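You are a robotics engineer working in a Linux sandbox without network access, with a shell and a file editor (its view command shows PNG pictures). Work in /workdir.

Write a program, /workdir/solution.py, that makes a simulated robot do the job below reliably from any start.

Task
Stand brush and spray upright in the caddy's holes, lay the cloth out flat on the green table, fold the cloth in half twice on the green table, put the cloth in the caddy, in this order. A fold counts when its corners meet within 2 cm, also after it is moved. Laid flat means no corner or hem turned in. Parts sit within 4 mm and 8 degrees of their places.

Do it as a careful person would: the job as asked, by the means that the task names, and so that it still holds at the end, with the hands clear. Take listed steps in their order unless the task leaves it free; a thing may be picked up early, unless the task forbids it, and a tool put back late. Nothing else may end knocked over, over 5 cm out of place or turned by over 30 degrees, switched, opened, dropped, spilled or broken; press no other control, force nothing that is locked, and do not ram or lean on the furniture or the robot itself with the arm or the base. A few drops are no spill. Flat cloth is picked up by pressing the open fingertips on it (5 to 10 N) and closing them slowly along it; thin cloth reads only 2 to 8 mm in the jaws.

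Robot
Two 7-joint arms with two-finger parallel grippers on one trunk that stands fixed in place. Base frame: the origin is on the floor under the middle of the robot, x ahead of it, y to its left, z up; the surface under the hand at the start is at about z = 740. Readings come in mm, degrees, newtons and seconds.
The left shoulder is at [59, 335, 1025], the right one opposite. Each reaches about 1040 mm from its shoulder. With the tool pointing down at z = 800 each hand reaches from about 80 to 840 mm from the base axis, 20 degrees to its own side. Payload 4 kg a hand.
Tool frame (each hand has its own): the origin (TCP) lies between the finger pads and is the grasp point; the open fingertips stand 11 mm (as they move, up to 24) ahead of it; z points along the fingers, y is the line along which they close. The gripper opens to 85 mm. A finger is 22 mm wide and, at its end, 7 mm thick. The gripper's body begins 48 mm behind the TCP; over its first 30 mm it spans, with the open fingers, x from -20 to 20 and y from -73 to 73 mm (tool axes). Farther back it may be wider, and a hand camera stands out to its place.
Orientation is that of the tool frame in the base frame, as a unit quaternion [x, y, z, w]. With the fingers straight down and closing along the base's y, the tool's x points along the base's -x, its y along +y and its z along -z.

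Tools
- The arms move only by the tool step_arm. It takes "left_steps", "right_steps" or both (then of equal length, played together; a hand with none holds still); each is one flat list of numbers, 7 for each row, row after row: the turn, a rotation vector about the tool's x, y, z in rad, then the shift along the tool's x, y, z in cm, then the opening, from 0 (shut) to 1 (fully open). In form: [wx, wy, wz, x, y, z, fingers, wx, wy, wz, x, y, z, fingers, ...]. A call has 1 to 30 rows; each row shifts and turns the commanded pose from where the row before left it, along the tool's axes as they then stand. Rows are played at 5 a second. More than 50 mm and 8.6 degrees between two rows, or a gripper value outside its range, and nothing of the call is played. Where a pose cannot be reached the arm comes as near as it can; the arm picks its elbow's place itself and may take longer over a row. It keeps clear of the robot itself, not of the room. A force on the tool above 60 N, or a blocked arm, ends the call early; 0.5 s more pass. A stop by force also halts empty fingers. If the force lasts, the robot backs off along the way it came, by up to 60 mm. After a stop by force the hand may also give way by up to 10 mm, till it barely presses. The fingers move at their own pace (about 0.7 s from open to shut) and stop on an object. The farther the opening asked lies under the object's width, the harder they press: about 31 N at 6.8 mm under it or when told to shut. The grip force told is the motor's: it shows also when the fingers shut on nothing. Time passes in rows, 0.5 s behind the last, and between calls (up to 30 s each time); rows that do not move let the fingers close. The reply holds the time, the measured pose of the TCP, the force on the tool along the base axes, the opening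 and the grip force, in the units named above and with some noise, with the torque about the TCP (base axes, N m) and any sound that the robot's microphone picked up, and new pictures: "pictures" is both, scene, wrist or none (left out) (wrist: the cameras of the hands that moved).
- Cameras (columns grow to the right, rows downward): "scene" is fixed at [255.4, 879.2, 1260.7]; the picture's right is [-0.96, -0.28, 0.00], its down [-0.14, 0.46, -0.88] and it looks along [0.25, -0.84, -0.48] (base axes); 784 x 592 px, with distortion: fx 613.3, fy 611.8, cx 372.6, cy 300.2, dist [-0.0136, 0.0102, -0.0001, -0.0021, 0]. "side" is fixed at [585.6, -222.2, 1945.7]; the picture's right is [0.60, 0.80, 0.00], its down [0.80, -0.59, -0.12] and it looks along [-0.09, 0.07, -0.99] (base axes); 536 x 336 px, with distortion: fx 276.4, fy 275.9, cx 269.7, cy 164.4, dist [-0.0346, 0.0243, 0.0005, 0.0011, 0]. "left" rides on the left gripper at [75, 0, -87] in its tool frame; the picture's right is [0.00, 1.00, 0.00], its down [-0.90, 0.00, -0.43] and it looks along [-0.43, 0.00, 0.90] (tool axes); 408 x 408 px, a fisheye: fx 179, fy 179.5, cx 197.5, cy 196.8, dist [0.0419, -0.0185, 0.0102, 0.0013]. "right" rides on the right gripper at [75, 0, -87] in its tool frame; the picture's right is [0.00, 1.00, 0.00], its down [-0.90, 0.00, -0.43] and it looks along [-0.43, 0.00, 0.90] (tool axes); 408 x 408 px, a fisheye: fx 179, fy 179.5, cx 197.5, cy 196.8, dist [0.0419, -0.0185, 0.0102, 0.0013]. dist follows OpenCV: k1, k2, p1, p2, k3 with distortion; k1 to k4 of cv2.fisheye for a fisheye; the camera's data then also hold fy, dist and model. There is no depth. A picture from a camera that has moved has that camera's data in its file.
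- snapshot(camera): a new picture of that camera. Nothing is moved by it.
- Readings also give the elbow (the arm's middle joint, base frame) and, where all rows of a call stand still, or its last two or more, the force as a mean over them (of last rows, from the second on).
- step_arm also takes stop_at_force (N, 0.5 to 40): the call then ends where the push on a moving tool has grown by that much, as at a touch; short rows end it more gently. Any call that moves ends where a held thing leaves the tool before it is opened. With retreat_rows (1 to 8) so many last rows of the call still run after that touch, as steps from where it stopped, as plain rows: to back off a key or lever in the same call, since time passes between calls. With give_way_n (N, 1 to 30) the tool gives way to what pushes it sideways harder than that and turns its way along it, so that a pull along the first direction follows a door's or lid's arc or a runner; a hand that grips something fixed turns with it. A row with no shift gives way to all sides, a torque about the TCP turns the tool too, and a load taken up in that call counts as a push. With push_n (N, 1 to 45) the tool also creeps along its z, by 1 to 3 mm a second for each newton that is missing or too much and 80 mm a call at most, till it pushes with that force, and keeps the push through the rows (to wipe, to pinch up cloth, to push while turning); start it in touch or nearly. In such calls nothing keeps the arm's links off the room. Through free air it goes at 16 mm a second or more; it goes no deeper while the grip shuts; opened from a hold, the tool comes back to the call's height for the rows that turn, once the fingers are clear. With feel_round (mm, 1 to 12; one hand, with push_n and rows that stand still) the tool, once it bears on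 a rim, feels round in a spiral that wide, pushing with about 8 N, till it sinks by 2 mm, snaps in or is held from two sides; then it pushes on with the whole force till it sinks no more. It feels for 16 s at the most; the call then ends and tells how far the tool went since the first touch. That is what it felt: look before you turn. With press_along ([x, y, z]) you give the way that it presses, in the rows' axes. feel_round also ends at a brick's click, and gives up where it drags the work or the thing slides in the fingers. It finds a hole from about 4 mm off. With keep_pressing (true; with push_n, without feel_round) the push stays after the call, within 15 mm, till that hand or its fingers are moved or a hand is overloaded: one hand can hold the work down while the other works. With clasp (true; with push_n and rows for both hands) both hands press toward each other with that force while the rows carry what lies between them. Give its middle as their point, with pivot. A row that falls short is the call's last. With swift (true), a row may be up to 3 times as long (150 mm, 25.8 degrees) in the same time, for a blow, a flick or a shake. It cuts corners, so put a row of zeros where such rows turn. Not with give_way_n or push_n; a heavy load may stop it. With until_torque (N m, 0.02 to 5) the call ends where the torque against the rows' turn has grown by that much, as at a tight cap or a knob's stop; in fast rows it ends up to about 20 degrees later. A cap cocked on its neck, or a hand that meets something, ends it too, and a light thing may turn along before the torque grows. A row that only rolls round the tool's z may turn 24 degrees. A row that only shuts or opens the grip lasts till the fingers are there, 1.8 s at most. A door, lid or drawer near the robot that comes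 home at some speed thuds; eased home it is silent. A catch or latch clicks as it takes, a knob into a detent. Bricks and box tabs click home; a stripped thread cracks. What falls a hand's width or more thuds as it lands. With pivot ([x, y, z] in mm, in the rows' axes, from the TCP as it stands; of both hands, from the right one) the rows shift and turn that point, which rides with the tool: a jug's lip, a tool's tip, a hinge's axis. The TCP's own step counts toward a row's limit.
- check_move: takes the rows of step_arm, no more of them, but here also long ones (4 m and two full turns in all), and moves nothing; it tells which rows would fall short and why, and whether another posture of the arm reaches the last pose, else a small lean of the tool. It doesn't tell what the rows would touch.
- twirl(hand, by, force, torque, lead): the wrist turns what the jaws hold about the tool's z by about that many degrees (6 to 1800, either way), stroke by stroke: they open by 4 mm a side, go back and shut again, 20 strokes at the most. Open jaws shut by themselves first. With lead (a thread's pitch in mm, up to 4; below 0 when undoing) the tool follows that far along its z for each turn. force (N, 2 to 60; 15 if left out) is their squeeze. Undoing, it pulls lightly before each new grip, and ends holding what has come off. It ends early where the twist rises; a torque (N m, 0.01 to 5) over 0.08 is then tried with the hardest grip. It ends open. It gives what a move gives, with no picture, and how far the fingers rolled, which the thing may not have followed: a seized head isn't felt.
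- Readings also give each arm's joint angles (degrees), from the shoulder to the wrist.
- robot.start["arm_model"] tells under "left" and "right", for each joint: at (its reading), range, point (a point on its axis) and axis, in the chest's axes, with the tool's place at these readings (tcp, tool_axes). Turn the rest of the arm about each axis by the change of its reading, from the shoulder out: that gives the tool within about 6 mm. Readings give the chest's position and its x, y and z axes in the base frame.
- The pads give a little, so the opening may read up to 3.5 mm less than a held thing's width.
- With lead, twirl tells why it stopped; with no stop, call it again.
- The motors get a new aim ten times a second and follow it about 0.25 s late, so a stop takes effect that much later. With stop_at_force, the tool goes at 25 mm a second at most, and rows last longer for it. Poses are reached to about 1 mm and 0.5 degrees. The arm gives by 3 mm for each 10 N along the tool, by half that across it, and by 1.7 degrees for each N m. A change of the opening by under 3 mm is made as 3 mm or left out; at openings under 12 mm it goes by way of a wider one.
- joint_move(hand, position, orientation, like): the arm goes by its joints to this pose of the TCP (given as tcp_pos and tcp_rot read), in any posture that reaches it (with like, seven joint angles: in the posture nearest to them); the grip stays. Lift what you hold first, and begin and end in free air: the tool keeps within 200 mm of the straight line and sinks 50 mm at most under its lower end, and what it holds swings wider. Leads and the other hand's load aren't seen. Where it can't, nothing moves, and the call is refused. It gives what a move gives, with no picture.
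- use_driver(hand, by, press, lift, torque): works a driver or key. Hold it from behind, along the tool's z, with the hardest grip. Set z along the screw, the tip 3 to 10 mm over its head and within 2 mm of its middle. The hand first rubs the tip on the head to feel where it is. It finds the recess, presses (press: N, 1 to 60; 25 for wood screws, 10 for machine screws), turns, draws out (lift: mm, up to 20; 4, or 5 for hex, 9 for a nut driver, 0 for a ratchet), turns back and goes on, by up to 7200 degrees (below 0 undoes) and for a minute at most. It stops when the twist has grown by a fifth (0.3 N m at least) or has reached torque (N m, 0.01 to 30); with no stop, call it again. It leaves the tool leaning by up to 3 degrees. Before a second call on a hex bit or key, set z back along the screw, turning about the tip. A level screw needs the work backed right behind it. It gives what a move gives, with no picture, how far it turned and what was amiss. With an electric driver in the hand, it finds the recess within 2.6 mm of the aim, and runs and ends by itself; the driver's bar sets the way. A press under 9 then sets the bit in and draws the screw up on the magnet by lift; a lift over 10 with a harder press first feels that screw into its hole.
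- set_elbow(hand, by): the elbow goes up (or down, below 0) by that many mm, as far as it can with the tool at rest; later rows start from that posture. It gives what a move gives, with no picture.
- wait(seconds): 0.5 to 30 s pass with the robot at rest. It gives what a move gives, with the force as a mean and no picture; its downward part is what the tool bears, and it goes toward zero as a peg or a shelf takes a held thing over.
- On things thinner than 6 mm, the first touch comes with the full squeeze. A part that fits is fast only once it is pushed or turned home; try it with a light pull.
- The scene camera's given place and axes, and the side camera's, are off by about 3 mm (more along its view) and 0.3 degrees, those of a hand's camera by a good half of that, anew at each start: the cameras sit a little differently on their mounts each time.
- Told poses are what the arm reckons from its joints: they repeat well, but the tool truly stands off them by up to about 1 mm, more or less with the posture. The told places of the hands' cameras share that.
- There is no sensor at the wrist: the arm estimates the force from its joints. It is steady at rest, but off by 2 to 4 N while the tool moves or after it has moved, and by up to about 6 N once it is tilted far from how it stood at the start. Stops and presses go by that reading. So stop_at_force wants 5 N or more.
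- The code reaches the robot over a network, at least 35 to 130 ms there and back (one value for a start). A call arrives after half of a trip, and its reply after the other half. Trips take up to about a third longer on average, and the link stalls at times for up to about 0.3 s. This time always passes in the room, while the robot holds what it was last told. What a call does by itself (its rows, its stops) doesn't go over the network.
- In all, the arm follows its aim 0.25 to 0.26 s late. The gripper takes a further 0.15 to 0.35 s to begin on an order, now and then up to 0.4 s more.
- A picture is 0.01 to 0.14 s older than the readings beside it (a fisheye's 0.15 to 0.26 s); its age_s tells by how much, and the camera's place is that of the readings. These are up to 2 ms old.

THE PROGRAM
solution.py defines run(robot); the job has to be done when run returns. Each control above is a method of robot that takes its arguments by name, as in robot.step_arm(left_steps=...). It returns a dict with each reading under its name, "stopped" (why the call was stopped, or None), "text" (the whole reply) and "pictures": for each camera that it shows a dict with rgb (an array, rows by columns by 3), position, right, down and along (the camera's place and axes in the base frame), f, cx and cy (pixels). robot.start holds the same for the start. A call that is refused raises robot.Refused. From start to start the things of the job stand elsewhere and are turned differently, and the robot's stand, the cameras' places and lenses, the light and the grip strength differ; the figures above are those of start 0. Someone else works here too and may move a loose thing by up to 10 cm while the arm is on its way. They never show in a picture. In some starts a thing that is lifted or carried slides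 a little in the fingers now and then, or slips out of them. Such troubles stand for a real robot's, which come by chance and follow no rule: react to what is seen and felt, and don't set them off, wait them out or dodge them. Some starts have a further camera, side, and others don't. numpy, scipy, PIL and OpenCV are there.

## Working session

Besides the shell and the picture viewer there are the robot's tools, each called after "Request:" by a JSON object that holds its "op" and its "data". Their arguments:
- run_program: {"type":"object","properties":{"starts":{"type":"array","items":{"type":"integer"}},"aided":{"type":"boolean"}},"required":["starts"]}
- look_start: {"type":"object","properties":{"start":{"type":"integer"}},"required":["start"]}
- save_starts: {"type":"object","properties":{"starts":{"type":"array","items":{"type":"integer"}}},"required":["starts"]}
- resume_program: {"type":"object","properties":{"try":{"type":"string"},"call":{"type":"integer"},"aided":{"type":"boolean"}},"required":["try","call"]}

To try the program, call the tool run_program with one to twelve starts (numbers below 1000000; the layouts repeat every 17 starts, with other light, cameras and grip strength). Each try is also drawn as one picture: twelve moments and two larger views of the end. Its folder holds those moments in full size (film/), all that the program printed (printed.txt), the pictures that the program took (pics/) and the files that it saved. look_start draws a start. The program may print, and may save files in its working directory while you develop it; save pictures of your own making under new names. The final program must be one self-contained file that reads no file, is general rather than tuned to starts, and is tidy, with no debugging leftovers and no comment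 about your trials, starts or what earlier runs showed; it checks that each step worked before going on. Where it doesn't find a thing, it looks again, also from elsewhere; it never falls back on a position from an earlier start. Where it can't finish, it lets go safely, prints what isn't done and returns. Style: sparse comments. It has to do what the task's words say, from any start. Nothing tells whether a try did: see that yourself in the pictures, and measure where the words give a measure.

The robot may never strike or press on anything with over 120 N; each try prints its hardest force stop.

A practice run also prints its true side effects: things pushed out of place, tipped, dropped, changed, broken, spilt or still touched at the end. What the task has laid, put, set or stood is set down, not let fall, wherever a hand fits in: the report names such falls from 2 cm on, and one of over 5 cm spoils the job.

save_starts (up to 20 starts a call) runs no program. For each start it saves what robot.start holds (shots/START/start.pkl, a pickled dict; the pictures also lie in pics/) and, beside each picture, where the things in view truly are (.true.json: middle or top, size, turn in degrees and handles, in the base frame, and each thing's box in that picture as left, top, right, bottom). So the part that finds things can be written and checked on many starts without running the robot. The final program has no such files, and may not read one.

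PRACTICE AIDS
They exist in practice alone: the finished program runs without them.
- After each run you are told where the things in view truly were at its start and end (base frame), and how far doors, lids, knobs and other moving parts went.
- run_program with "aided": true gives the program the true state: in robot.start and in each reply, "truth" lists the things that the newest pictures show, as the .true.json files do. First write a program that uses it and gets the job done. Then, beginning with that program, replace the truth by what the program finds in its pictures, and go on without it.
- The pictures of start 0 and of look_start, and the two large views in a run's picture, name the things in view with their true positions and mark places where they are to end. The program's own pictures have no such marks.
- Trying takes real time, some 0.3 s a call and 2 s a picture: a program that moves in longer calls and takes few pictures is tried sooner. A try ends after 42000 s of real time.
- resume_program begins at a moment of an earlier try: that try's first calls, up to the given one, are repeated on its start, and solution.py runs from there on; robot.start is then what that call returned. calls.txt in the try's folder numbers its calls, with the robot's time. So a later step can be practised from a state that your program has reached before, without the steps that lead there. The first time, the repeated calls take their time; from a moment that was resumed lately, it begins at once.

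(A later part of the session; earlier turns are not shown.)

Request:
{"op": "run_program", "data": {"starts": [141,142,143,144,145,146,147,148,149,150,151,152], "aided": true}}

```text
start 141: the program ran to its end; ended at 598 s after 283 calls; force stops 0; side effects: none; picture: runs/062_start141/film.png
truly, at the start (base frame, mm): dusting brush middle [592.0, -371.0, 797.0], turned -52.0 degrees; screen spray middle [670.0, -396.0, 796.0], turned -154.0 degrees; cloth middle [345.0, 129.0, 759.0], its own corners [[454.0, 98.0, 741.0], [362.0, 95.0, 741.0], [263.0, 104.0, 741.0], [406.0, 128.0, 770.0]], 21% lying open; green table top [535.0, -140.0, 740.0], turned -90.0 degrees; caddy top [345.0, -430.0, 744.0], turned -90.0 degrees; caddy middle [370.0, -430.0, 757.0], turned -90.0 degrees
truly, at the end (base frame, mm): dusting brush middle [478.0, -391.0, 801.0], turned -94.0 degrees; screen spray middle [478.0, -470.0, 800.0], turned -154.0 degrees; cloth middle [346.0, -422.0, 748.0], its own corners [[272.0, -349.0, 749.0], [272.0, -359.0, 757.0], [279.0, -340.0, 745.0], [269.0, -340.0, 750.0]], 27% lying open; green table top [535.0, -140.0, 740.0], turned -90.0 degrees; caddy top [345.0, -430.0, 744.0], turned -90.0 degrees; caddy middle [370.0, -430.0, 757.0], turned -90.0 degrees
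truly, parts that move: door lever turns from 0 (shut) to 40 (open) degrees: -0 at the start, -0 to -0 on the way, -0 at the end

start 142: the program ran to its end; ended at 421 s after 210 calls; force stops 0; side effects: none; picture: runs/062_start142/film.png
truly, at the start (base frame, mm): dusting brush middle [609.0, -377.0, 797.0], turned 64.0 degrees; screen spray middle [476.0, -473.0, 796.0], turned -97.0 degrees; cloth middle [410.0, 244.0, 764.0], its own corners [[509.0, 207.0, 741.0], [426.0, 222.0, 741.0], [315.0, 273.0, 744.0], [485.0, 215.0, 763.0]], 16% lying open; green table top [535.0, -40.0, 740.0], turned -90.0 degrees; caddy top [345.0, -330.0, 744.0], turned -90.0 degrees; caddy middle [370.0, -330.0, 757.0], turned -90.0 degrees
truly, at the end (base frame, mm): dusting brush middle [478.0, -290.0, 801.0], turned 64.0 degrees; screen spray middle [478.0, -370.0, 800.0], turned -98.0 degrees; cloth middle [346.0, -319.0, 748.0], its own corners [[276.0, -243.0, 757.0], [275.0, -243.0, 745.0], [274.0, -240.0, 746.0], [274.0, -242.0, 748.0]], 26% lying open; green table top [535.0, -40.0, 740.0], turned -90.0 degrees; caddy top [345.0, -330.0, 744.0], turned -90.0 degrees; caddy middle [370.0, -330.0, 757.0], turned -90.0 degrees

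start 143: the program ran to its end; ended at 571 s after 253 calls; force stops 0; side effects: none; picture: runs/062_start143/film.png
truly, at the start (base frame, mm): dusting brush middle [721.0, -318.0, 797.0], turned 94.0 degrees; screen spray middle [683.0, -422.0, 796.0], turned 70.0 degrees; cloth middle [488.0, 274.0, 758.0], its own corners [[577.0, 211.0, 741.0], [493.0, 225.0, 741.0], [390.0, 319.0, 741.0], [562.0, 260.0, 741.0]], 18% lying open; green table top [585.0, -40.0, 740.0], turned -90.0 degrees; caddy top [395.0, -330.0, 744.0], turned -90.0 degrees; fake review tile middle [475.0, -829.0, 789.0], turned -90.0 degrees; spam tile middle [550.0, -798.0, 811.0], turned -90.0 degrees; caddy middle [420.0, -330.0, 757.0], turned -90.0 degrees; spam tile middle [475.0, -891.0, 789.0], turned -90.0 degrees; complaint tile middle [550.0, -860.0, 811.0], turned -90.0 degrees
truly, at the end (base frame, mm): dusting brush middle [527.0, -291.0, 801.0], turned 94.0 degrees; screen spray middle [528.0, -370.0, 800.0], turned -56.0 degrees; cloth middle [398.0, -325.0, 749.0], its own corners [[328.0, -247.0, 753.0], [329.0, -245.0, 747.0], [323.0, -244.0, 745.0], [335.0, -250.0, 758.0]], 26% lying open; green table top [585.0, -40.0, 740.0], turned -90.0 degrees; caddy top [395.0, -330.0, 744.0], turned -90.0 degrees; caddy middle [420.0, -330.0, 757.0], turned -90.0 degrees

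start 144: the program ran to its end; ended at 343 s after 169 calls; force stops 0; side effects: none; picture: runs/062_start144/film.png
truly, at the start (base frame, mm): dusting brush middle [641.0, -311.0, 797.0], turned 104.0 degrees; screen spray middle [573.0, -242.0, 796.0], turned 64.0 degrees; cloth middle [437.0, 295.0, 757.0], its own corners [[518.0, 209.0, 742.0], [454.0, 243.0, 741.0], [328.0, 385.0, 741.0], [485.0, 253.0, 759.0]], 22% lying open; green table top [535.0, -40.0, 740.0], turned -90.0 degrees; caddy top [345.0, -330.0, 744.0], turned -90.0 degrees; spam tile middle [500.0, -798.0, 811.0], turned -90.0 degrees; fake review tile middle [425.0, -829.0, 789.0], turned -90.0 degrees; caddy middle [370.0, -330.0, 757.0], turned -90.0 degrees; complaint tile middle [500.0, -860.0, 811.0], turned -90.0 degrees; spam tile middle [425.0, -891.0, 789.0], turned -90.0 degrees
truly, at the end (base frame, mm): dusting brush middle [478.0, -289.0, 801.0], turned 103.0 degrees; screen spray middle [477.0, -370.0, 800.0], turned 75.0 degrees; cloth middle [353.0, -322.0, 748.0], its own corners [[277.0, -245.0, 750.0], [284.0, -247.0, 751.0], [284.0, -240.0, 745.0], [287.0, -243.0, 747.0]], 26% lying open; green table top [535.0, -40.0, 740.0], turned -90.0 degrees; caddy top [345.0, -330.0, 744.0], turned -90.0 degrees; caddy middle [370.0, -330.0, 757.0], turned -90.0 degrees

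start 145: the program ran to its end; ended at 436 s after 208 calls; force stops 0; side effects: none; picture: runs/062_start145/film.png
truly, at the start (base frame, mm): dusting brush middle [640.0, -180.0, 797.0], turned 11.0 degrees; screen spray middle [553.0, -385.0, 796.0], turned 91.0 degrees; cloth middle [441.0, 186.0, 758.0], its own corners [[492.0, 68.0, 743.0], [455.0, 154.0, 741.0], [356.0, 226.0, 745.0], [345.0, 202.0, 741.0]], 22% lying open; green table top [535.0, -40.0, 740.0], turned -90.0 degrees; caddy top [345.0, -330.0, 744.0], turned -90.0 degrees; caddy middle [370.0, -330.0, 757.0], turned -90.0 degrees
truly, at the end (base frame, mm): dusting brush middle [478.0, -290.0, 801.0], turned 11.0 degrees; screen spray middle [478.0, -371.0, 800.0], turned 91.0 degrees; cloth middle [343.0, -324.0, 748.0], its own corners [[271.0, -245.0, 745.0], [275.0, -245.0, 751.0], [272.0, -243.0, 753.0], [282.0, -246.0, 757.0]], 26% lying open; green table top [535.0, -40.0, 740.0], turned -90.0 degrees; caddy top [345.0, -330.0, 744.0], turned -90.0 degrees; caddy middle [370.0, -330.0, 757.0], turned -90.0 degrees

start 146: the program ran to its end; ended at 572 s after 265 calls; force stops 0; side effects: none; picture: runs/062_start146/film.png
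truly, at the start (base frame, mm): dusting brush middle [632.0, -329.0, 797.0], turned -90.0 degrees; screen spray middle [585.0, -254.0, 796.0], turned 87.0 degrees; cloth middle [387.0, 200.0, 759.0], its own corners [[480.0, 146.0, 742.0], [399.0, 171.0, 741.0], [281.0, 215.0, 741.0], [454.0, 185.0, 768.0]], 19% lying open; green table top [535.0, -40.0, 740.0], turned -90.0 degrees; caddy top [345.0, -330.0, 744.0], turned -90.0 degrees; caddy middle [370.0, -330.0, 757.0], turned -90.0 degrees
truly, at the end (base frame, mm): dusting brush middle [478.0, -291.0, 801.0], turned -90.0 degrees; screen spray middle [478.0, -369.0, 800.0], turned 78.0 degrees; cloth middle [342.0, -323.0, 748.0], its own corners [[270.0, -250.0, 753.0], [277.0, -242.0, 745.0], [272.0, -241.0, 745.0], [271.0, -245.0, 748.0]], 26% lying open; green table top [535.0, -40.0, 740.0], turned -90.0 degrees; caddy top [345.0, -330.0, 744.0], turned -90.0 degrees; caddy middle [370.0, -330.0, 757.0], turned -90.0 degrees

start 147: the program ran to its end; ended at 384 s after 196 calls; force stops 0; side effects: none; picture: runs/062_start147/film.png
truly, at the start (base frame, mm): dusting brush middle [723.0, -473.0, 797.0], turned -79.0 degrees; screen spray middle [576.0, -160.0, 796.0], turned 149.0 degrees; cloth middle [518.0, 238.0, 762.0], its own corners [[616.0, 194.0, 743.0], [528.0, 211.0, 741.0], [440.0, 223.0, 745.0], [588.0, 198.0, 758.0]], 19% lying open; green table top [635.0, -90.0, 740.0], turned -90.0 degrees; caddy top [445.0, -380.0, 744.0], turned -90.0 degrees
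truly, at the end (base frame, mm): dusting brush middle [577.0, -340.0, 801.0], turned -79.0 degrees; screen spray middle [578.0, -421.0, 800.0], turned 149.0 degrees; cloth middle [437.0, -372.0, 751.0], its own corners [[371.0, -290.0, 747.0], [376.0, -290.0, 748.0], [373.0, -289.0, 750.0], [381.0, -289.0, 751.0]], 24% lying open; green table top [635.0, -90.0, 740.0], turned -90.0 degrees; caddy top [445.0, -380.0, 744.0], turned -90.0 degrees; caddy middle [470.0, -380.0, 757.0], turned -90.0 degrees

start 148: the program ran to its end; ended at 550 s after 248 calls; force stops 0; side effects: none; picture: runs/062_start148/film.png
truly, at the start (base frame, mm): dusting brush middle [755.0, -210.0, 797.0], turned 45.0 degrees; screen spray middle [604.0, -255.0, 796.0], turned 133.0 degrees; cloth middle [339.0, 197.0, 759.0], its own corners [[433.0, 142.0, 741.0], [361.0, 154.0, 741.0], [239.0, 211.0, 745.0], [413.0, 182.0, 767.0]], 20% lying open; green table top [535.0, -40.0, 740.0], turned -90.0 degrees; caddy top [345.0, -330.0, 744.0], turned -90.0 degrees; spam tile middle [500.0, -798.0, 811.0], turned -90.0 degrees; fake review tile middle [425.0, -829.0, 789.0], turned -90.0 degrees; complaint tile middle [500.0, -860.0, 811.0], turned -90.0 degrees; spam tile middle [425.0, -891.0, 789.0], turned -90.0 degrees; fake review tile middle [500.0, -922.0, 811.0], turned -90.0 degrees; complaint tile middle [425.0, -953.0, 789.0], turned -90.0 degrees; spam tile middle [500.0, -984.0, 811.0], turned -90.0 degrees; caddy middle [370.0, -330.0, 757.0], turned -90.0 degrees; leaflet middle [714.0, -885.0, 873.0], turned -90.0 degrees
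truly, at the end (base frame, mm): dusting brush middle [478.0, -289.0, 801.0], turned 5.0 degrees; screen spray middle [478.0, -371.0, 800.0], turned 133.0 degrees; cloth middle [346.0, -322.0, 748.0], its own corners [[269.0, -245.0, 749.0], [275.0, -244.0, 747.0], [272.0, -248.0, 745.0], [280.0, -246.0, 756.0]], 25% lying open; green table top [535.0, -40.0, 740.0], turned -90.0 degrees; caddy top [345.0, -330.0, 744.0], turned -90.0 degrees; caddy middle [370.0, -330.0, 757.0], turned -90.0 degrees

start 149: the program ran to its end; ended at 419 s after 211 calls; force stops 0; side effects: none; picture: runs/062_start149/film.png
truly, at the start (base frame, mm): dusting brush middle [661.0, -247.0, 797.0], turned 139.0 degrees; screen spray middle [769.0, -431.0, 796.0], turned -50.0 degrees; cloth middle [489.0, 191.0, 760.0], its own corners [[577.0, 161.0, 741.0], [493.0, 193.0, 741.0], [431.0, 147.0, 741.0], [575.0, 160.0, 743.0]], 18% lying open; green table top [585.0, -90.0, 740.0], turned -90.0 degrees; caddy top [395.0, -380.0, 744.0], turned -90.0 degrees; fake review tile middle [475.0, -879.0, 789.0], turned -90.0 degrees; complaint tile middle [550.0, -910.0, 811.0], turned -90.0 degrees; spam tile middle [475.0, -941.0, 789.0], turned -90.0 degrees; fake review tile middle [550.0, -972.0, 811.0], turned -90.0 degrees; complaint tile middle [475.0, -1003.0, 789.0], turned -90.0 degrees; caddy middle [420.0, -380.0, 757.0], turned -90.0 degrees; spam tile middle [550.0, -1034.0, 811.0], turned -90.0 degrees
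truly, at the end (base frame, mm): dusting brush middle [528.0, -340.0, 801.0], turned 140.0 degrees; screen spray middle [528.0, -421.0, 800.0], turned 0.0 degrees; cloth middle [394.0, -372.0, 748.0], its own corners [[318.0, -298.0, 751.0], [320.0, -292.0, 750.0], [320.0, -293.0, 745.0], [326.0, -298.0, 753.0]], 26% lying open; green table top [585.0, -90.0, 740.0], turned -90.0 degrees; caddy top [395.0, -380.0, 744.0], turned -90.0 degrees; caddy middle [420.0, -381.0, 757.0], turned -90.0 degrees

start 150: the program ran to its end; ended at 333 s after 170 calls; force stops 0; side effects: none; picture: runs/062_start150/film.png
truly, at the start (base frame, mm): dusting brush middle [618.0, -302.0, 797.0], turned -117.0 degrees; screen spray middle [629.0, -483.0, 796.0], turned 160.0 degrees; cloth middle [357.0, 169.0, 758.0], its own corners [[446.0, 123.0, 741.0], [355.0, 143.0, 741.0], [292.0, 143.0, 749.0], [425.0, 87.0, 741.0]], 21% lying open; green table top [535.0, -90.0, 740.0], turned -90.0 degrees; caddy top [345.0, -380.0, 744.0], turned -90.0 degrees; caddy middle [370.0, -380.0, 757.0], turned -90.0 degrees
truly, at the end (base frame, mm): dusting brush middle [478.0, -338.0, 801.0], turned -117.0 degrees; screen spray middle [478.0, -420.0, 800.0], turned 160.0 degrees; cloth middle [346.0, -374.0, 748.0], its own corners [[273.0, -298.0, 752.0], [277.0, -299.0, 745.0], [266.0, -299.0, 745.0], [275.0, -297.0, 751.0]], 26% lying open; green table top [535.0, -90.0, 740.0], turned -90.0 degrees; caddy top [346.0, -379.0, 744.0], turned -90.0 degrees; caddy middle [371.0, -379.0, 757.0], turned -90.0 degrees
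truly, parts that move: door lever turns from 0 (shut) to 40 (open) degrees: -0 at the start, -0 to -0 on the way, -0 at the end

start 151: the program ran to its end; ended at 438 s after 216 calls; force stops 0; side effects: none; picture: runs/062_start151/film.png
truly, at the start (base frame, mm): dusting brush middle [623.0, -337.0, 797.0], turned 111.0 degrees; screen spray middle [591.0, -193.0, 796.0], turned 148.0 degrees; cloth middle [383.0, 267.0, 760.0], its own corners [[466.0, 196.0, 741.0], [393.0, 217.0, 741.0], [302.0, 306.0, 741.0], [442.0, 239.0, 767.0]], 18% lying open; green table top [535.0, 10.0, 740.0], turned -90.0 degrees; caddy top [345.0, -280.0, 744.0], turned -90.0 degrees; caddy middle [370.0, -280.0, 757.0], turned -90.0 degrees
truly, at the end (base frame, mm): dusting brush middle [477.0, -241.0, 801.0], turned 111.0 degrees; screen spray middle [478.0, -321.0, 800.0], turned 148.0 degrees; cloth middle [345.0, -277.0, 750.0], its own corners [[274.0, -198.0, 748.0], [276.0, -200.0, 754.0], [275.0, -201.0, 756.0], [276.0, -198.0, 745.0]], 25% lying open; green table top [535.0, 10.0, 740.0], turned -90.0 degrees; caddy top [345.0, -280.0, 744.0], turned -90.0 degrees; caddy middle [370.0, -280.0, 757.0], turned -90.0 degrees

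start 152: the program ran to its end; ended at 331 s after 173 calls; force stops 0; side effects: none; picture: runs/062_start152/film.png
truly, at the start (base frame, mm): dusting brush middle [644.0, -338.0, 797.0], turned 18.0 degrees; screen spray middle [710.0, -269.0, 796.0], turned -138.0 degrees; cloth middle [408.0, 136.0, 763.0], its own corners [[513.0, 99.0, 741.0], [435.0, 93.0, 742.0], [324.0, 124.0, 745.0], [481.0, 103.0, 762.0]], 19% lying open; green table top [585.0, -90.0, 740.0], turned -90.0 degrees; caddy top [395.0, -380.0, 744.0], turned -90.0 degrees; caddy middle [420.0, -380.0, 757.0], turned -90.0 degrees
truly, at the end (base frame, mm): dusting brush middle [527.0, -340.0, 801.0], turned 18.0 degrees; screen spray middle [528.0, -420.0, 800.0], turned -138.0 degrees; cloth middle [398.0, -381.0, 749.0], its own corners [[325.0, -300.0, 745.0], [322.0, -303.0, 749.0], [323.0, -301.0, 751.0], [324.0, -325.0, 753.0]], 26% lying open; green table top [585.0, -90.0, 740.0], turned -90.0 degrees; caddy top [395.0, -380.0, 744.0], turned -90.0 degrees; caddy middle [420.0, -380.0, 757.0], turned -90.0 degrees
```

```bash
cd /workdir && python3 b3.py 062 141 152 143 146 148 | cut -c1-420
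```

```text
## 141 
 A0.20 03first#40 weak 6.0:6 w2.7:31 04hang t304 05tentA#58 w1.5:30 t246
 A0.51 st55 [175, 232, 262, 281] 06first#70 w1.5:30 07hang t374 08tentB#87 w2.4:30 t255
 A0.53 st17 [191, 236, 246, 267] 09first#99 w2.1:30 10hang t374 11tentA#115 weak 3.3:2 w2.4:31 t270
 A0.78 st11 80,48,46|10,17,31 12relay-1#128 weak 3.6:2 w2.7:31/2.7:31
 A0.88 st7 42,26,27|13,10,7 13wipe 42@-179/7
 A0.94 st5 7,10,21|8,8,9 14wipe 21@179/7
 A0.94 st5 7,9,19|6,8,6 15wipe 19@0/7
 A0.94 st5 12,9,7|9,11,4 camera [0.7 0.1] true [-0.3  0.2] edge 2.2
 A0.94 st6 13,10,8|11,12,6 16wipe 13@178/8
 A0.95 st4 7,8,8|9,9,5 17slant#177 18slant#179 raised? -45:4.5/0.0 44:5.8/5.0 -135:3.8/4.0 134:8.3/6.0 !#181 left , : row 1 !#182 right , : row 1 19halve#182 20relay1#182 weak 6.3:5 w2.4:30/2.4:31
 A0.81 st21 51,61,34|5,9,7 21wipe 51@-1/7
 A0.89 st26 12,36,18|5,10,11 22wipe 36@0/8
 A0.93 st12 9,17,10|5,9,9 23wipe 17@0/7
 A0.93 st11 9,16,10|6,10,9 24slant#217 25slant#219 raised? -44:-0.2/0.0 45:4.7/5.0 -134:4.7/5.0 135:7.6/6.0 !#221 right , : row 1 26halve#221 line 0 weak 5.1:5 w3.6:22/2.4:30
 A0.48 st4 [153, 156, 307, 312] gaps[9, 12] 27quarter#234 28overhang#243 over 23 24:3 22:-17 <scoop 315> w2.4:30 depth 17.88 <down 25>
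 A0.24 st3 [154, 155, 156, 158] gaps[5, 7, 10, 12, 15, 17] 29stow#256 30overhang#265 over 27 25:3 20:13 21:-5 26:1 <scoop 17> weak 5.1:3 w3.9:30 <in 24>
 A0.25 st9 [154, 155, 157, 161] gaps[10, 11, 12, 13, 20, 24] 31end4#280 in hole? brush 0.52 ([478.0, -391.0, 801.0], 0) in hole? spray 0.52 ([478.0, -470.0, 800.0], 0) end real 4581.97 t 598.30 done 6
## 143 
 A0.17 08first#101 w5.0:19 09hang 10hang t352 11tentA#127 w2.0:20 t265
 A0.72 st36 8,9,70|66,78,24 12wipe 70@19/8
 A0.78 st18 7,0,20|98,56,9 13relay1#146 w9.9:19/9.6:20
 A0.78 st9 63,65,60|10,5,-1 14wipe 63@-1/7
 A0.94 st8 3,7,15|15,9,4 15wipe 15@0/7
 A0.95 st8 5,6,4|14,10,3 16wipe 14@89/7
 A0.96 st6 6,6,2|7,7,5 camera [3. 1.] true [1.6 1.6] edge -0.3 JM
 A0.95 st5 8,7,4|8,8,6 17slant#189 18slant#191 raised? -46:2.8/2.0 43:2.2/2.0 -136:1.3/0.0 133:5.5/1.0 19halve#192 line 89 w2.3:20/2.3:21
 A0.49 st4 [154, 155, 312, 317] gaps[5, 7] 20quarter#204 21overhang#213 over 25 24:4 21:1 <scoop 320> w2.6:20 depth 18.33 <down 21>
 A0.25 st3 [155, 155, 156, 161] gaps[7, 7, 9, 13, 13, 19] 22stow#225 23overhang#234 over 24 22:5 17:-1 17:-5 20:11 <scoop 20> weak 5.0:4 w4.3:20 <in 33>
 A0.25 st4 [155, 157, 158, 164] gaps[6, 6, 9, 10, 13, 19] 24end4#249 in hole? brush 0.31 ([527.0, -291.0, 801.0], 0) in hole? spray 0.23 ([528.0, -370.0, 800.0], 0) end real 3217.37 t 571.00 done 6
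## 146 
 A0.17 03first#36 w4.3:27 04hang 05hang t310 06tentA#62 w0.0:27 07hang t355 08tentB#80 09hang t338 10tentA#92 weak 2.4:9 w1.6:42 t250
 A0.85 st19 13,29,66|1,5,33 B12 11wipe 66@-13/7
 A0.93 st6 7,16,21|4,6,19 12wipe 21@-6/7
 A0.93 st9 8,17,15|5,5,16 13wipe 17@-4/7
 A0.95 st8 6,1,13|3,7,15 14wipe 13@-4/7
 A0.95 st5 9,4,5|6,3,10 camera [-1.   2.1] true [1.  2.9] edge 0.5
 A0.95 st5 9,4,6|5,5,12 15slant#142 16slant#144 raised? -49:0.7/0.0 40:5.6/6.0 -139:0.8/0.0 130:11.3/10.0 17halve#145 18relay-1#145 weak 2.9:4 w1.9:42/2.4:30
 A0.94 st7 22,10,12|-1,5,10 19wipe 22@-178/8
 A0.96 st5 3,4,9|-1,4,8 20slant#166 21slant#168 raised? -46:5.9/4.0 43:6.5/6.0 -136:-0.5/0.0 133:6.7/5.0 !#170 left , : row 1 22halve#170 23relay1#170 w2.4:43/6.0:13
 A0.80 st15 53,59,49|1,5,9 24wipe 53@2/7
 A0.94 st6 2,14,25|-2,2,9 25wipe 25@1/8
 A0.97 st4 7,5,4|0,2,2 26slant#197 27slant#199 raised? -43:2.3/2.0 46:0.3/0.0 -133:0.4/0.0 136:8.7/7.0 !#201 right , : row 1 28halve#201 line 91 weak 2.9:6 w1.9:42/2.4:30
 A0.49 st3 [156, 156, 317, 318] gaps[5, 9] 29quarter#214 30overhang#223 over 24 29:-6 26:4 <scoop 320> w2.4:42 depth 18.65 <down 27>
 A0.25 st3 [155, 157, 158, 160] gaps[3, 4, 4, 8, 11, 11] 31stow#236 32overhang#245 over 26 19:4 20:-7 22:-7 21:-4 <scoop 13> weak 4.8:8 w4.0:42 <in 18> JM
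 A0.25 st3 [156, 158, 162, 162] gaps[5, 5, 7, 7, 12, 13] 33end4#262 in hole? brush 0.45 ([478.0, -291.0, 801.0], 0) in hole? spray 0.50 ([478.0, -369.0, 800.0], 0) end real 4483.04 t 571.50 done 6
## 148 
 A0.19 03first#38 weak 6.4:9 w5.1:37 04hang 05hang t350 06tentA#67 07hang t348 08tentB#80 w1.6:38 t239
 A0.49 st37 [155, 228, 253, 263] 09first#92 w2.9:38 10hang t367 11tentA#108 w1.9:37 t253
 A0.79 st28 64,43,25|12,17,36 12wipe 64@-1/0
 A0.81 st36 11,45,21|16,23,40 13wipe 45@-6/7
 A0.86 st25 11,32,24|10,13,28 14wipe 24@-10/6
 A0.88 st28 10,30,9|10,13,25 15wipe 30@-7/7
 A0.88 st26 12,30,10|9,12,25 16relay-1#148 weak 4.5:9 w2.4:37/2.4:23
 A0.80 st4 54,59,60|5,7,6 17wipe 60@-179/7
 A0.89 st16 40,30,6|6,4,7 18wipe 40@-177/7
 A0.95 st7 7,9,8|5,8,5 camera [1.7 2.2] true [2.7 1.9] edge 0.8
 A0.94 st7 8,10,9|7,8,8 19slant#183 20slant#185 raised? -41:1.0/0.0 48:0.9/1.0 -131:0.3/0.0 138:-0.1/1.0 !#187 right , : row 1 21halve#187 line 93 w1.9:38/2.4:37
 A0.49 st3 [155, 155, 314, 317] gaps[9, 9] 22quarter#199 23overhang#208 over 26 27:2 19:-2 <scoop 321> w2.4:37 depth 16.12 <down 20>
 A0.24 st3 [154, 155, 157, 158] gaps[5, 8, 9, 10, 11, 15] 24stow#221 25overhang#230 over 29 28:-2 25:-6 18:-6 27:5 <scoop 20> weak 4.8:7 w4.0:37 <in 30>
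 A0.24 st2 [153, 155, 155, 158] gaps[5, 6, 6, 10, 13, 14] 26end4#245 in hole? brush 0.44 ([478.0, -289.0, 801.0], 0) in hole? spray 0.59 ([478.0, -371.0, 800.0], 0) end real 4300.87 t 549.60 done 6
## 152 
 A0.18 03first#36 weak 4.4:4 w2.7:28 04hang t312 05tentA#54 w1.7:27 t268
 A0.89 st7 37,25,19|11,13,6 06wipe 37@2/7
 A0.91 st4 sk24 11,13,14|23,14,9 07wipe 14@5/7
 A0.94 st4 sk18 10,9,4|18,11,7 08wipe 18@-83/8
 A0.94 st3 7,7,3|16,11,6 camera [3.4 0.6] true [2.8 0.4] edge -0.3
 A0.93 st4 9,9,5|18,12,8 09wipe 18@96/8
 A0.94 st4 sk21 18,13,4|5,9,8 10wipe 18@2/7
 A0.94 st5 8,10,10|12,11,5 11slant#110 12slant#112 raised? -41:1.8/0.0 48:1.8/1.0 -131:2.1/2.0 138:-0.3/0.0 13halve#113 line 95 weak 2.7:3 w2.3:27/2.3:27
 A0.48 st10 [145, 154, 305, 312] gaps[4, 20] 14quarter#126 15overhang#135 over 25 23:-4 26:-4 <scoop 318> w2.3:27 depth 14.75 <down 31>
 A0.25 st2 [153, 154, 157, 159] gaps[4, 8, 8, 14, 17, 19] 16stow#147 17overhang#156 over 24 17:0 15:3 22:4 3:8 <scoop 20> w4.0:27 <in 28>
 A0.25 st8 [150, 152, 158, 161] gaps[3, 6, 6, 22, 24, 26] 18end4#170 in hole? brush 0.39 ([527.0, -340.0, 801.0], 0) in hole? spray 0.61 ([528.0, -420.0, 800.0], 0) end real 2362.89 t 331.00 done 6
```

```bash
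cd /workdir && cat seq.py mont.py; ls runs/062_start152 runs/062_start152/pics | head -120; grep -n "^==\|peek" runs/062_start152/log.txt | sed -n '12,40p' | cut -c1-230
```

```text
import cv2,glob,numpy as np,re,sys,os
ims=[]
for d in sys.argv[1:]:
    fs=[f for f in sorted(glob.glob(f'/workdir/runs/{d}/*.png')) if re.search('wipe|relay|first|end0|halve|flip',os.path.basename(f))]
    for f in fs[(0 if 'resume' in d or 'from' in d else 1):]:
        im=cv2.imread(f); b=im.astype(int); m=(b[...,0]-b[...,1]>30)
        ys,xs=np.nonzero(m); cy,cx=int(np.median(ys)),int(np.median(xs))
        im=cv2.copyMakeBorder(im,250,250,250,250,0)[cy+40:cy+460,cx+40:cx+460]
        im=cv2.resize(im,(270,270),interpolation=cv2.INTER_AREA); cv2.putText(im,d[-3:]+' '+os.path.basename(f)[:-4],(3,15),0,0.5,(0,0,0),1); ims.append(im)
while len(ims)%7: ims.append(ims[0]*0)
cv2.imwrite('/tmp/m.png',np.vstack([np.hstack(ims[i:i+7]) for i in range(0,len(ims),7)]))
import sys,glob
from PIL import Image, ImageDraw
# usage: mont.py out cols cellheight files...
out,cols,H=sys.argv[1],int(sys.argv[2]),int(sys.argv[3])
fs=sys.argv[4:]
ims=[]
for f in fs:
    im=Image.open(f).convert('RGB'); im=im.resize((int(im.width*H/im.height),H),Image.BICUBIC)
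    ImageDraw.Draw(im).text((3,3),'/'.join(f.split('/')[-2:]).replace('.png',''),fill=(255,0,0)); ims.append(im)
rows=[ims[i:i+cols] for i in range(0,len(ims),cols)]
W=Image.new('RGB',(max(sum(i.width for i in r) for r in rows),H*len(rows)))
for j,r in enumerate(rows):
    x=0
    for im in r: W.paste(im,(x,j*H)); x+=im.width
W.save(out); print(W.size)
runs/062_start152:
03_first.png
04_hang.png
05_tentA.png
06_wipe.png
07_wipe.png
08_wipe.png
09_wipe.png
10_wipe.png
11_slant.png
12_slant.png
13_halve.png
14_quarter.png
15_overhang.png
16_stow.png
17_overhang.png
18_end4.png
calls.txt
film
film.png
log.txt
pics
printed.txt
solution.py

runs/062_start152/pics:
000_left.json
000_left.png
000_right.json
000_right.png
000_scene.json
000_scene.png
000_side.json
000_side.png
006_right.json
006_right.png
007_left.json
007_left.png
008_scene.json
008_scene.png
010_right.json
010_right.png
014_right.json
014_right.png
017_right.json
017_right.png
019_right.json
019_right.png
024_right.json
024_right.png
027_right.json
027_right.png
031_right.json
031_right.png
033_right.json
033_right.png
036_right.json
036_right.png
041_right.json
041_right.png
043_left.json
043_left.png
044_right.json
044_right.png
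057_right.json
057_right.png
059_right.json
059_right.png
069_left.json
069_left.png
083_left.json
083_left.png
084_right.json
084_right.png
092_left.json
092_left.png
093_right.json
093_right.png
100_left.json
100_left.png
101_right.json
101_right.png
108_left.json
108_left.png
109_right.json
109_right.png
112_left.json
112_left.png
114_left.json
114_left.png
116_left.json
116_left.png
117_right.json
117_right.png
124_left.json
124_left.png
125_right.json
125_right.png
132_left.json
132_left.png
133_right.json
133_right.png
136_left.json
136_left.png
138_left.json
138_left.png
142_left.json
142_left.png
154_left.json
154_left.png
155_right.json
155_right.png
157_left.json
157_left.png
165_left.json
165_left.png
168_left.json
168_left.png
174_left.json
174_left.png
139:== 12 slant call=112 t=221.2 real=1585 true [[643, -149, 741], [334, -160, 743], [306, 141, 741], [612, 165, 742]] top 750.0 open 0.95
143:== 13 halve call=113 t=222.9 real=1588 true [[643, -149, 741], [334, -160, 743], [306, 141, 741], [612, 165, 742]] top 750.0 open 0.95
159:== 14 quarter call=126 t=254.1 real=1885 true [[332, -150, 741], [334, -150, 744], [336, 164, 741], [356, 167, 741]] top 768.0 open 0.5
168:== 15 overhang call=135 t=268.5 real=1951 true [[347, 61, 741], [349, 60, 744], [353, 373, 736], [373, 376, 736]] top 764.0 open 0.5
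173:   peek scooped 138 [[347.0, 61.0, 741.0], [349.0, 60.0, 744.0], [353.0, 373.0, 737.0], [374.0, 377.0, 738.0]] top 764.00 tip [ 298.3 -607.6 1045. ]
180:   peek down 143 [[347.0, 57.0, 741.0], [349.0, 56.0, 745.0], [343.0, 60.0, 757.0], [362.0, 63.0, 767.0]] top 768.00 tip [ 298.2 -607.6 1045.1]
184:== 16 stow call=147 t=288.6 real=2098 true [[347, 57, 741], [349, 55, 744], [342, 57, 747], [361, 57, 750]] top 766.0 open 0.27
193:== 17 overhang call=156 t=302.0 real=2166 true [[361, 367, 740], [360, 365, 743], [362, 372, 744], [363, 353, 748]] top 765.0 open 0.26
198:   peek scooped 159 [[361.0, 367.0, 740.0], [360.0, 364.0, 743.0], [362.0, 372.0, 745.0], [363.0, 352.0, 749.0]] top 765.00 tip [ 299.5 -607.6 1046.1]
203:   peek hung 163 [[352.0, -138.0, 939.0], [333.0, -164.0, 934.0], [335.0, -166.0, 942.0], [335.0, -181.0, 924.0]] top 947.00 tip [ 299.4 -607.5 1046.4]
205:   peek in 166 [[325.0, -301.0, 755.0], [323.0, -305.0, 759.0], [323.0, -311.0, 774.0], [324.0, -328.0, 761.0]] top 778.00 tip [ 299.3 -607.5 1046.3]
209:== 18 end4 call=170 t=328.1 real=2355 true [[325, -300, 745], [322, -303, 749], [323, -301, 751], [324, -325, 753]] top 769.0 open 0.26
```

```bash
cd /workdir && grep -n "^==\|peek" runs/062_start141/log.txt | sed -n '24,50p' | cut -c1-230; python3 b3.py 062 142 144 145 147 149 150 151 | cut -c1-330
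```

```text
274:== 24 slant call=217 t=468.2 real=3576 true [[574, 153, 746], [582, -155, 741], [274, -160, 746], [267, 155, 747]] top 756.0 open 0.94
277:== 25 slant call=219 t=474.2 real=3591 true [[574, 153, 746], [582, -155, 741], [274, -160, 746], [267, 155, 747]] top 756.0 open 0.94
282:== 26 halve call=221 t=477.3 real=3598 true [[574, 153, 746], [582, -155, 741], [274, -160, 746], [267, 155, 747]] top 756.0 open 0.94
298:== 27 quarter call=234 t=511.6 real=3938 true [[280, 159, 747], [286, 164, 742], [284, -144, 741], [281, -153, 748]] top 760.0 open 0.5
307:== 28 overhang call=243 t=525.7 real=4009 true [[351, 326, 743], [358, 324, 723], [351, 22, 741], [348, 14, 748]] top 755.0 open 0.5
313:   peek scooped 247 [[351.0, 326.0, 745.0], [359.0, 328.0, 728.0], [351.0, 22.0, 741.0], [348.0, 14.0, 748.0]] top 757.00 tip [ 300.3 -660.9 1044.9]
320:   peek down 252 [[350.0, 14.0, 754.0], [355.0, 16.0, 766.0], [351.0, 17.0, 741.0], [348.0, 9.0, 748.0]] top 771.00 tip [ 300.3 -660.9 1045. ]
324:== 29 stow call=256 t=549.4 real=4170 true [[348, 14, 747], [354, 14, 757], [351, 17, 741], [347, 9, 745]] top 763.0 open 0.26
333:== 30 overhang call=265 t=562.6 real=4264 true [[363, 327, 743], [363, 322, 753], [366, 323, 735], [358, 328, 741]] top 763.0 open 0.26
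338:   peek scooped 268 [[363.0, 327.0, 745.0], [363.0, 321.0, 755.0], [366.0, 324.0, 739.0], [358.0, 328.0, 743.0]] top 763.00 tip [ 299.2 -660.6 1046.1]
345:   peek hung 273 [[287.0, -209.0, 940.0], [281.0, -227.0, 941.0], [294.0, -201.0, 936.0], [283.0, -203.0, 940.0]] top 947.00 tip [ 299.  -659.7 1045.9]
347:   peek in 276 [[274.0, -353.0, 771.0], [274.0, -366.0, 773.0], [280.0, -345.0, 763.0], [271.0, -346.0, 766.0]] top 779.00 tip [ 299.  -659.9 1045.7]
351:== 31 end4 call=280 t=594.8 real=4572 true [[272, -349, 749], [272, -359, 757], [279, -340, 745], [269, -340, 750]] top 764.0 open 0.27
## 142 
 A0.16 03first#38 w3.2:31 04hang 05hang t323 06tentA#64 w2.2:31 t266
 A0.84 st46 14,39,9|70,7,19 B28 07wipeear#76 <swept 433> <ridge 441>
 A0.93 st35 sk30 8,5,-1|54,4,8 B20 08wipeear#91 <swept 440> <ridge 440>
 A0.93 st34 sk39 NOTWHOLE 09relay1#108 w2.5:31/2.5:31 JM
 A0.80 st7 56,59,63|2,3,5 10wipe 63@2/6
 A0.96 st5 18,6,3|6,3,2 11wipe 18@1/7
 A0.97 st3 5,5,5|6,4,1 camera [3.9 2.2] true [5.4 4.1] edge -0.1
 A0.97 st3 6,5,7|7,5,2 12slant#144 13slant#146 raised? -43:-0.7/0.0 46:-1.2/0.0 -133:-0.1/0.0 136:11.8/8.0 14halve#147 line 90 weak 2.9:7 w2.5:31/2.5:23
 A0.50 st4 [155, 156, 315, 317] gaps[7, 9] 15quarter#160 16overhang#169 over 27 24:-4 22:6 <scoop 317> w2.5:31 depth 15.84 <down 22>
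 A0.25 st3 [156, 157, 158, 160] gaps[3, 6, 7, 8, 11, 13] 17stow#182 18overhang#191 over 29 23:9 16:-4 22:-6 24:1 <scoop 15> w4.0:32 <in 20> JM
 A0.24 st3 [152, 154, 154, 161] gaps[3, 3, 3, 9, 12, 12] 19end4#207 in hole? brush 0.44 ([478.0, -290.0, 801.0], 0) in hole? spray 0.51 ([478.0, -370.0, 800.0], 0) end real 2937.78 t 420.70 done 6
## 144 
 A0.21 st41 03first#43 weak 3.6:4 w2.8:19 04hang t338 05tentA#60 w2.4:10 t246
 A0.85 st36 15,51,23|9,11,26 06wipe 51@-2/7
 A0.92 st16 9,13,11|11,10,21 07wipe 21@87/8
 A0.95 st8 10,9,8|13,8,4 08wipe 13@88/7
 A0.96 st4 9,7,7|2,6,5 camera [-0.4 -0.1] true [-0.3 -0.2] edge 0.1
 A0.95 st4 11,8,8|4,6,7 09slant#102 10slant#104 raised? -47:0.6/0.0 42:0.7/0.0 -137:2.0/1.0 132:0.7/0.0 !#106 left , : row 1 11halve#106 line 88 w2.4:22/2.4:22
 A0.49 st5 [155, 155, 314, 316] gaps[5, 7] 12quarter#118 13overhang#127 over 25 25:-2 22:-4 <scoop 320> w2.8:22 depth 13.92 <down 20>
 A0.25 st3 [155, 155, 158, 159] gaps[5, 5, 5, 6, 7, 10] 14stow#140 15overhang#149 over 29 26:2 25:3 24:-2 25:-2 <scoop 10> weak 5.2:3 w4.4:22 <in 16> JM
 A0.25 st3 [156, 157, 158, 162] gaps[5, 6, 7, 9, 10, 11] 16end4#166 in hole? brush 0.49 ([478.0, -289.0, 801.0], 0) in hole? spray 0.45 ([477.0, -370.0, 800.0], 0) end real 2252.20 t 342.60 done 6
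## 145 
 A0.22 st34 03first#36 w3.6:27 04hang 05hang t326 06tentA#60 07hang t347 08tentB#73 w2.4:28 t241
 A0.53 st25 [193, 219, 247, 256] 09first#85 w2.0:27 10hang t368 11tentA#101 w2.4:28 t270
 A0.79 st12 92,48,38|3,7,26 12relay-1#113 w2.4:27/8.8:23
 A0.80 st4 62,58,67|0,2,6 13wipe 67@179/7
 A0.97 st8 11,3,4|3,3,6 camera [-0.5 -2.3] true [ 0.4 -2.8] edge -0.4
 A0.97 st12 12,4,6|7,4,7 14slant#140 15slant#142 raised? -43:3.3/7.0 46:7.3/7.0 -133:2.7/2.0 136:2.3/1.0 !#144 right , : row 1 16halve#144 line -178 w2.4:27/2.4:27
 A0.50 st3 [155, 155, 316, 316] gaps[7, 16] 17quarter#157 18overhang#166 over 25 24:2 18:-6 <scoop 319> w2.4:27 depth 16.21 <down 30>
 A0.25 st2 [156, 156, 156, 161] gaps[6, 9, 10, 11, 11, 18] 19stow#179 20overhang#188 over 28 20:-3 22:4 26:6 26:10 <scoop 19> weak 5.2:3 w4.0:20 <in 20> JM
 A0.24 st2 [153, 154, 157, 157] gaps[4, 7, 8, 9, 11, 16] 21end4#205 in hole? brush 0.37 ([478.0, -290.0, 801.0], 0) in hole? spray 0.49 ([478.0, -371.0, 800.0], 0) end real 3446.75 t 436.40 done 6
## 147 
 A0.17 03first#39 weak 2.5:3 w2.2:24 04hang t330 05tentA#56 w2.2:25 t255
 A0.83 st22 58,46,16|10,8,24 06wipe 58@3/4
 A0.85 st20 52,36,13|10,9,25 07wipe 52@6/6
 A0.88 st7 46,21,12|13,9,20 08wipe 46@4/7
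 A0.89 st6 44,18,12|11,10,20 09relay-1#89 weak 4.7:5 w2.5:24/2.5:25
 A0.88 st11 26,32,41|6,3,4 B6 10wipeear#101 <swept 438> <ridge 439>
 A0.96 st6 8,4,15|9,3,6 11wipe 15@-179/8
 A0.97 st6 9,3,4|9,3,5 camera [3.5 1.1] true [2.9 2. ] edge 2.3
 A0.96 st6 10,5,5|10,5,6 12slant#132 13slant#134 raised? -44:-1.7/0.0 45:1.1/2.0 -134:1.0/2.0 135:0.1/0.0 !#136 right , : row 1 14halve#136 line 91 w2.5:24/2.5:24
 A0.49 st4 [154, 155, 312, 316] gaps[4, 8] 15quarter#148 16overhang#157 over 25 24:-3 19:-5 <scoop 318> w2.5:24 depth 17.87 <down 18>
 A0.24 st3 [150, 156, 158, 161] gaps[4, 4, 6, 8, 9, 13] 17stow#169 18overhang#178 over 31 22:-2 24:0 26:3 28:5 <scoop 15> weak 4.7:3 w4.0:24 <in 22>
 A0.23 st3 gaps[4, 4, 5, 6, 8, 11] 19end4#193 in hole? brush 0.35 ([577.0, -340.0, 801.0], 0) in hole? spray 0.36 ([578.0, -421.0, 800.0], 0) end real 2665.11 t 384.10 done 6
## 149 
 A0.18 03first#41 w8.4:13 04hang 05hang t349 06tentA#66 07hang 08hang t353 09tentB#85 w2.0:32 t255
 A0.54 st30 [165, 269, 270, 271] 10first#97 w2.0:32 11hang t339 12tentA#113 w2.4:33 t260
 A0.81 st11 46,55,46|3,11,21 13wipe 46@-11/7
 A0.96 st4 13,8,1|3,5,12 14wipe 13@-9/7
 A0.96 st5 5,8,5|6,6,6 camera [0.7 1.9] true [1.1 1.6] edge -2.4
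 A0.95 st5 5,8,5|6,7,6 15slant#148 16slant#150 raised? -55:7.6/4.0 34:0.9/0.0 -145:3.4/2.0 124:2.2/1.0 17halve#151 line 79 w2.4:32/2.4:31
 A0.49 st2 [154, 156, 312, 317] gaps[5, 6] 18quarter#163 19overhang#172 over 24 25:5 20:4 <scoop 319> w2.4:33 depth 16.41 <down 12>
 A0.24 st3 [155, 155, 156, 161] gaps[5, 5, 7, 8, 9, 11] 20stow#184 21overhang#193 over 26 23:4 27:-1 23:-6 25:2 <scoop 11> weak 4.8:4 w4.0:32 <in 16>
 A0.25 st4 [155, 156, 160, 160] gaps[5, 6, 8, 8, 9, 11] 22end4#208 in hole? brush 0.53 ([528.0, -340.0, 801.0], 0) in hole? spray 0.72 ([528.0, -421.0, 800.0], 0) end real 3295.83 t 419.30 done 6
## 150 
 A0.20 03first#38 weak 6.7:7 w3.5:9 04hang t342 05tentA#56 w1.9:26 t259
 A0.88 st6 45,23,9|17,12,11 06wipe 45@1/7
 A0.94 st7 sk27 5,11,10|19,13,8 07wipe 19@95/7
 A0.95 st4 sk24 10,8,7|8,7,9 camera [-0.3  1.1] true [-0.4  1.6] edge -0.1
 A0.94 st4 sk24 13,9,8|8,7,11 08wipe 13@1/8
 A0.95 st5 sk25 5,6,10|13,9,6 09wipe 13@94/7
 A0.95 st4 sk22 10,9,7|6,7,9 10slant#105 11slant#107 raised? -41:-1.1/0.0 48:0.1/0.0 -131:8.9/9.0 138:1.9/0.0 !#109 left , : row 1 12halve#109 line 1 w2.6:26/2.6:26
 A0.49 st4 [154, 155, 310, 321] gaps[8, 11] 13quarter#121 14overhang#130 over 24 26:-7 19:-1 <scoop 323> w2.6:27 depth 20.52 <down 28>
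 A0.25 st3 [154, 156, 157, 161] gaps[5, 9, 9, 10, 11, 13] 15stow#143 16overhang#152 over 29 26:4 16:-8 21:-5 27:3 <scoop 16> weak 5.1:3 w3.8:26 <in 27>
 A0.24 st3 [153, 154, 156, 160] gaps[2, 7, 8, 10, 11, 11] 17end4#167 in hole? brush 0.49 ([478.0, -338.0, 801.0], 0) in hole? spray 0.66 ([478.0, -420.0, 800.0], 0) end real 2389.61 t 333.10 done 6
## 151 
 A0.17 03first#38 w2.5:25 04hang 05hang 06hang 07hang 08hang
 A0.22 st18 gaps[33, 43] 09first#90 weak 5.3:5 w2.5:26 10hang t328 11tentA#107 w2.5:26 t271
 A0.90 st18 23,18,33|8,4,19 12wipe 33@-5/8
 A0.94 st12 15,7,4|10,7,11 13wipe 15@-6/7
 A0.95 st4 5,8,9|14,10,5 14wipe 14@84/7
 A0.96 st4 9,6,5|4,6,6 camera [2.8 2.4] true [3.6 2.2] edge -1.1
 A0.95 st4 10,7,7|5,7,6 15slant#149 16slant#151 raised? -51:6.1/7.0 38:4.4/4.0 -141:-1.0/0.0 128:3.0/0.0 !#153 right , : row 1 17halve#153 line 173 w2.5:27/2.5:26
 A0.49 st3 [154, 156, 314, 316] gaps[4, 8] 18quarter#166 19overhang#175 over 27 23:3 25:1 <scoop 316> w2.8:27 depth 17.91 <down 26>
 A0.23 st4 [146, 152, 154, 164] gaps[2, 5, 6, 6, 9, 10] 20stow#188 21overhang#197 over 30 25:-4 27:3 27:6 23:-7 <scoop 13> w4.0:22 <in 24> JM
 A0.24 st3 [145, 156, 156, 164] gaps[2, 4, 7, 9, 9, 11] 22end4#213 in hole? brush 0.52 ([477.0, -241.0, 801.0], 0) in hole? spray 0.70 ([478.0, -321.0, 800.0], 0) end real 3620.63 t 437.60 done 6
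```

```bash
cd /workdir && cat > /tmp/crop.py <<'EOF'
import sys,cv2,numpy as np,os
# crop around the cloth and enlarge
out,cols,half,zoom=sys.argv[1],int(sys.argv[2]),int(sys.argv[3]),float(sys.argv[4]); ims=[]
for f in sys.argv[5:]:
    im=cv2.imread(f); b=im.astype(int); m=(b[...,0]-b[...,1]>30)
    ys,xs=np.nonzero(m); cy,cx=int(np.median(ys)),int(np.median(xs))
    im=cv2.copyMakeBorder(im,half,half,half,half,0)[cy:cy+2*half,cx:cx+2*half]
    im=cv2.resize(im,None,fx=zoom,fy=zoom,interpolation=cv2.INTER_CUBIC); cv2.putText(im,f.split('start')[1][:-4],(3,15),0,0.5,(0,0,0),1); ims.append(im)
while len(ims)%cols: ims.append(ims[0]*0)
cv2.imwrite(out,np.vstack([np.hstack(ims[i:i+cols]) for i in range(0,len(ims),cols)]))
EOF
R=runs/062_start152; python3 /tmp/crop.py /tmp/m.png 3 200 1.3 $R/13_halve.png $R/14_quarter.png $R/15_overhang.png $R/16_stow.png $R/17_overhang.png $R/18_end4.png
R=runs/062_start141; python3 /tmp/crop.py /tmp/m2.png 3 200 1.3 $R/26_halve.png $R/27_quarter.png $R/28_overhang.png $R/29_stow.png $R/30_overhang.png $R/31_end4.png
```

```text
(no output)
```

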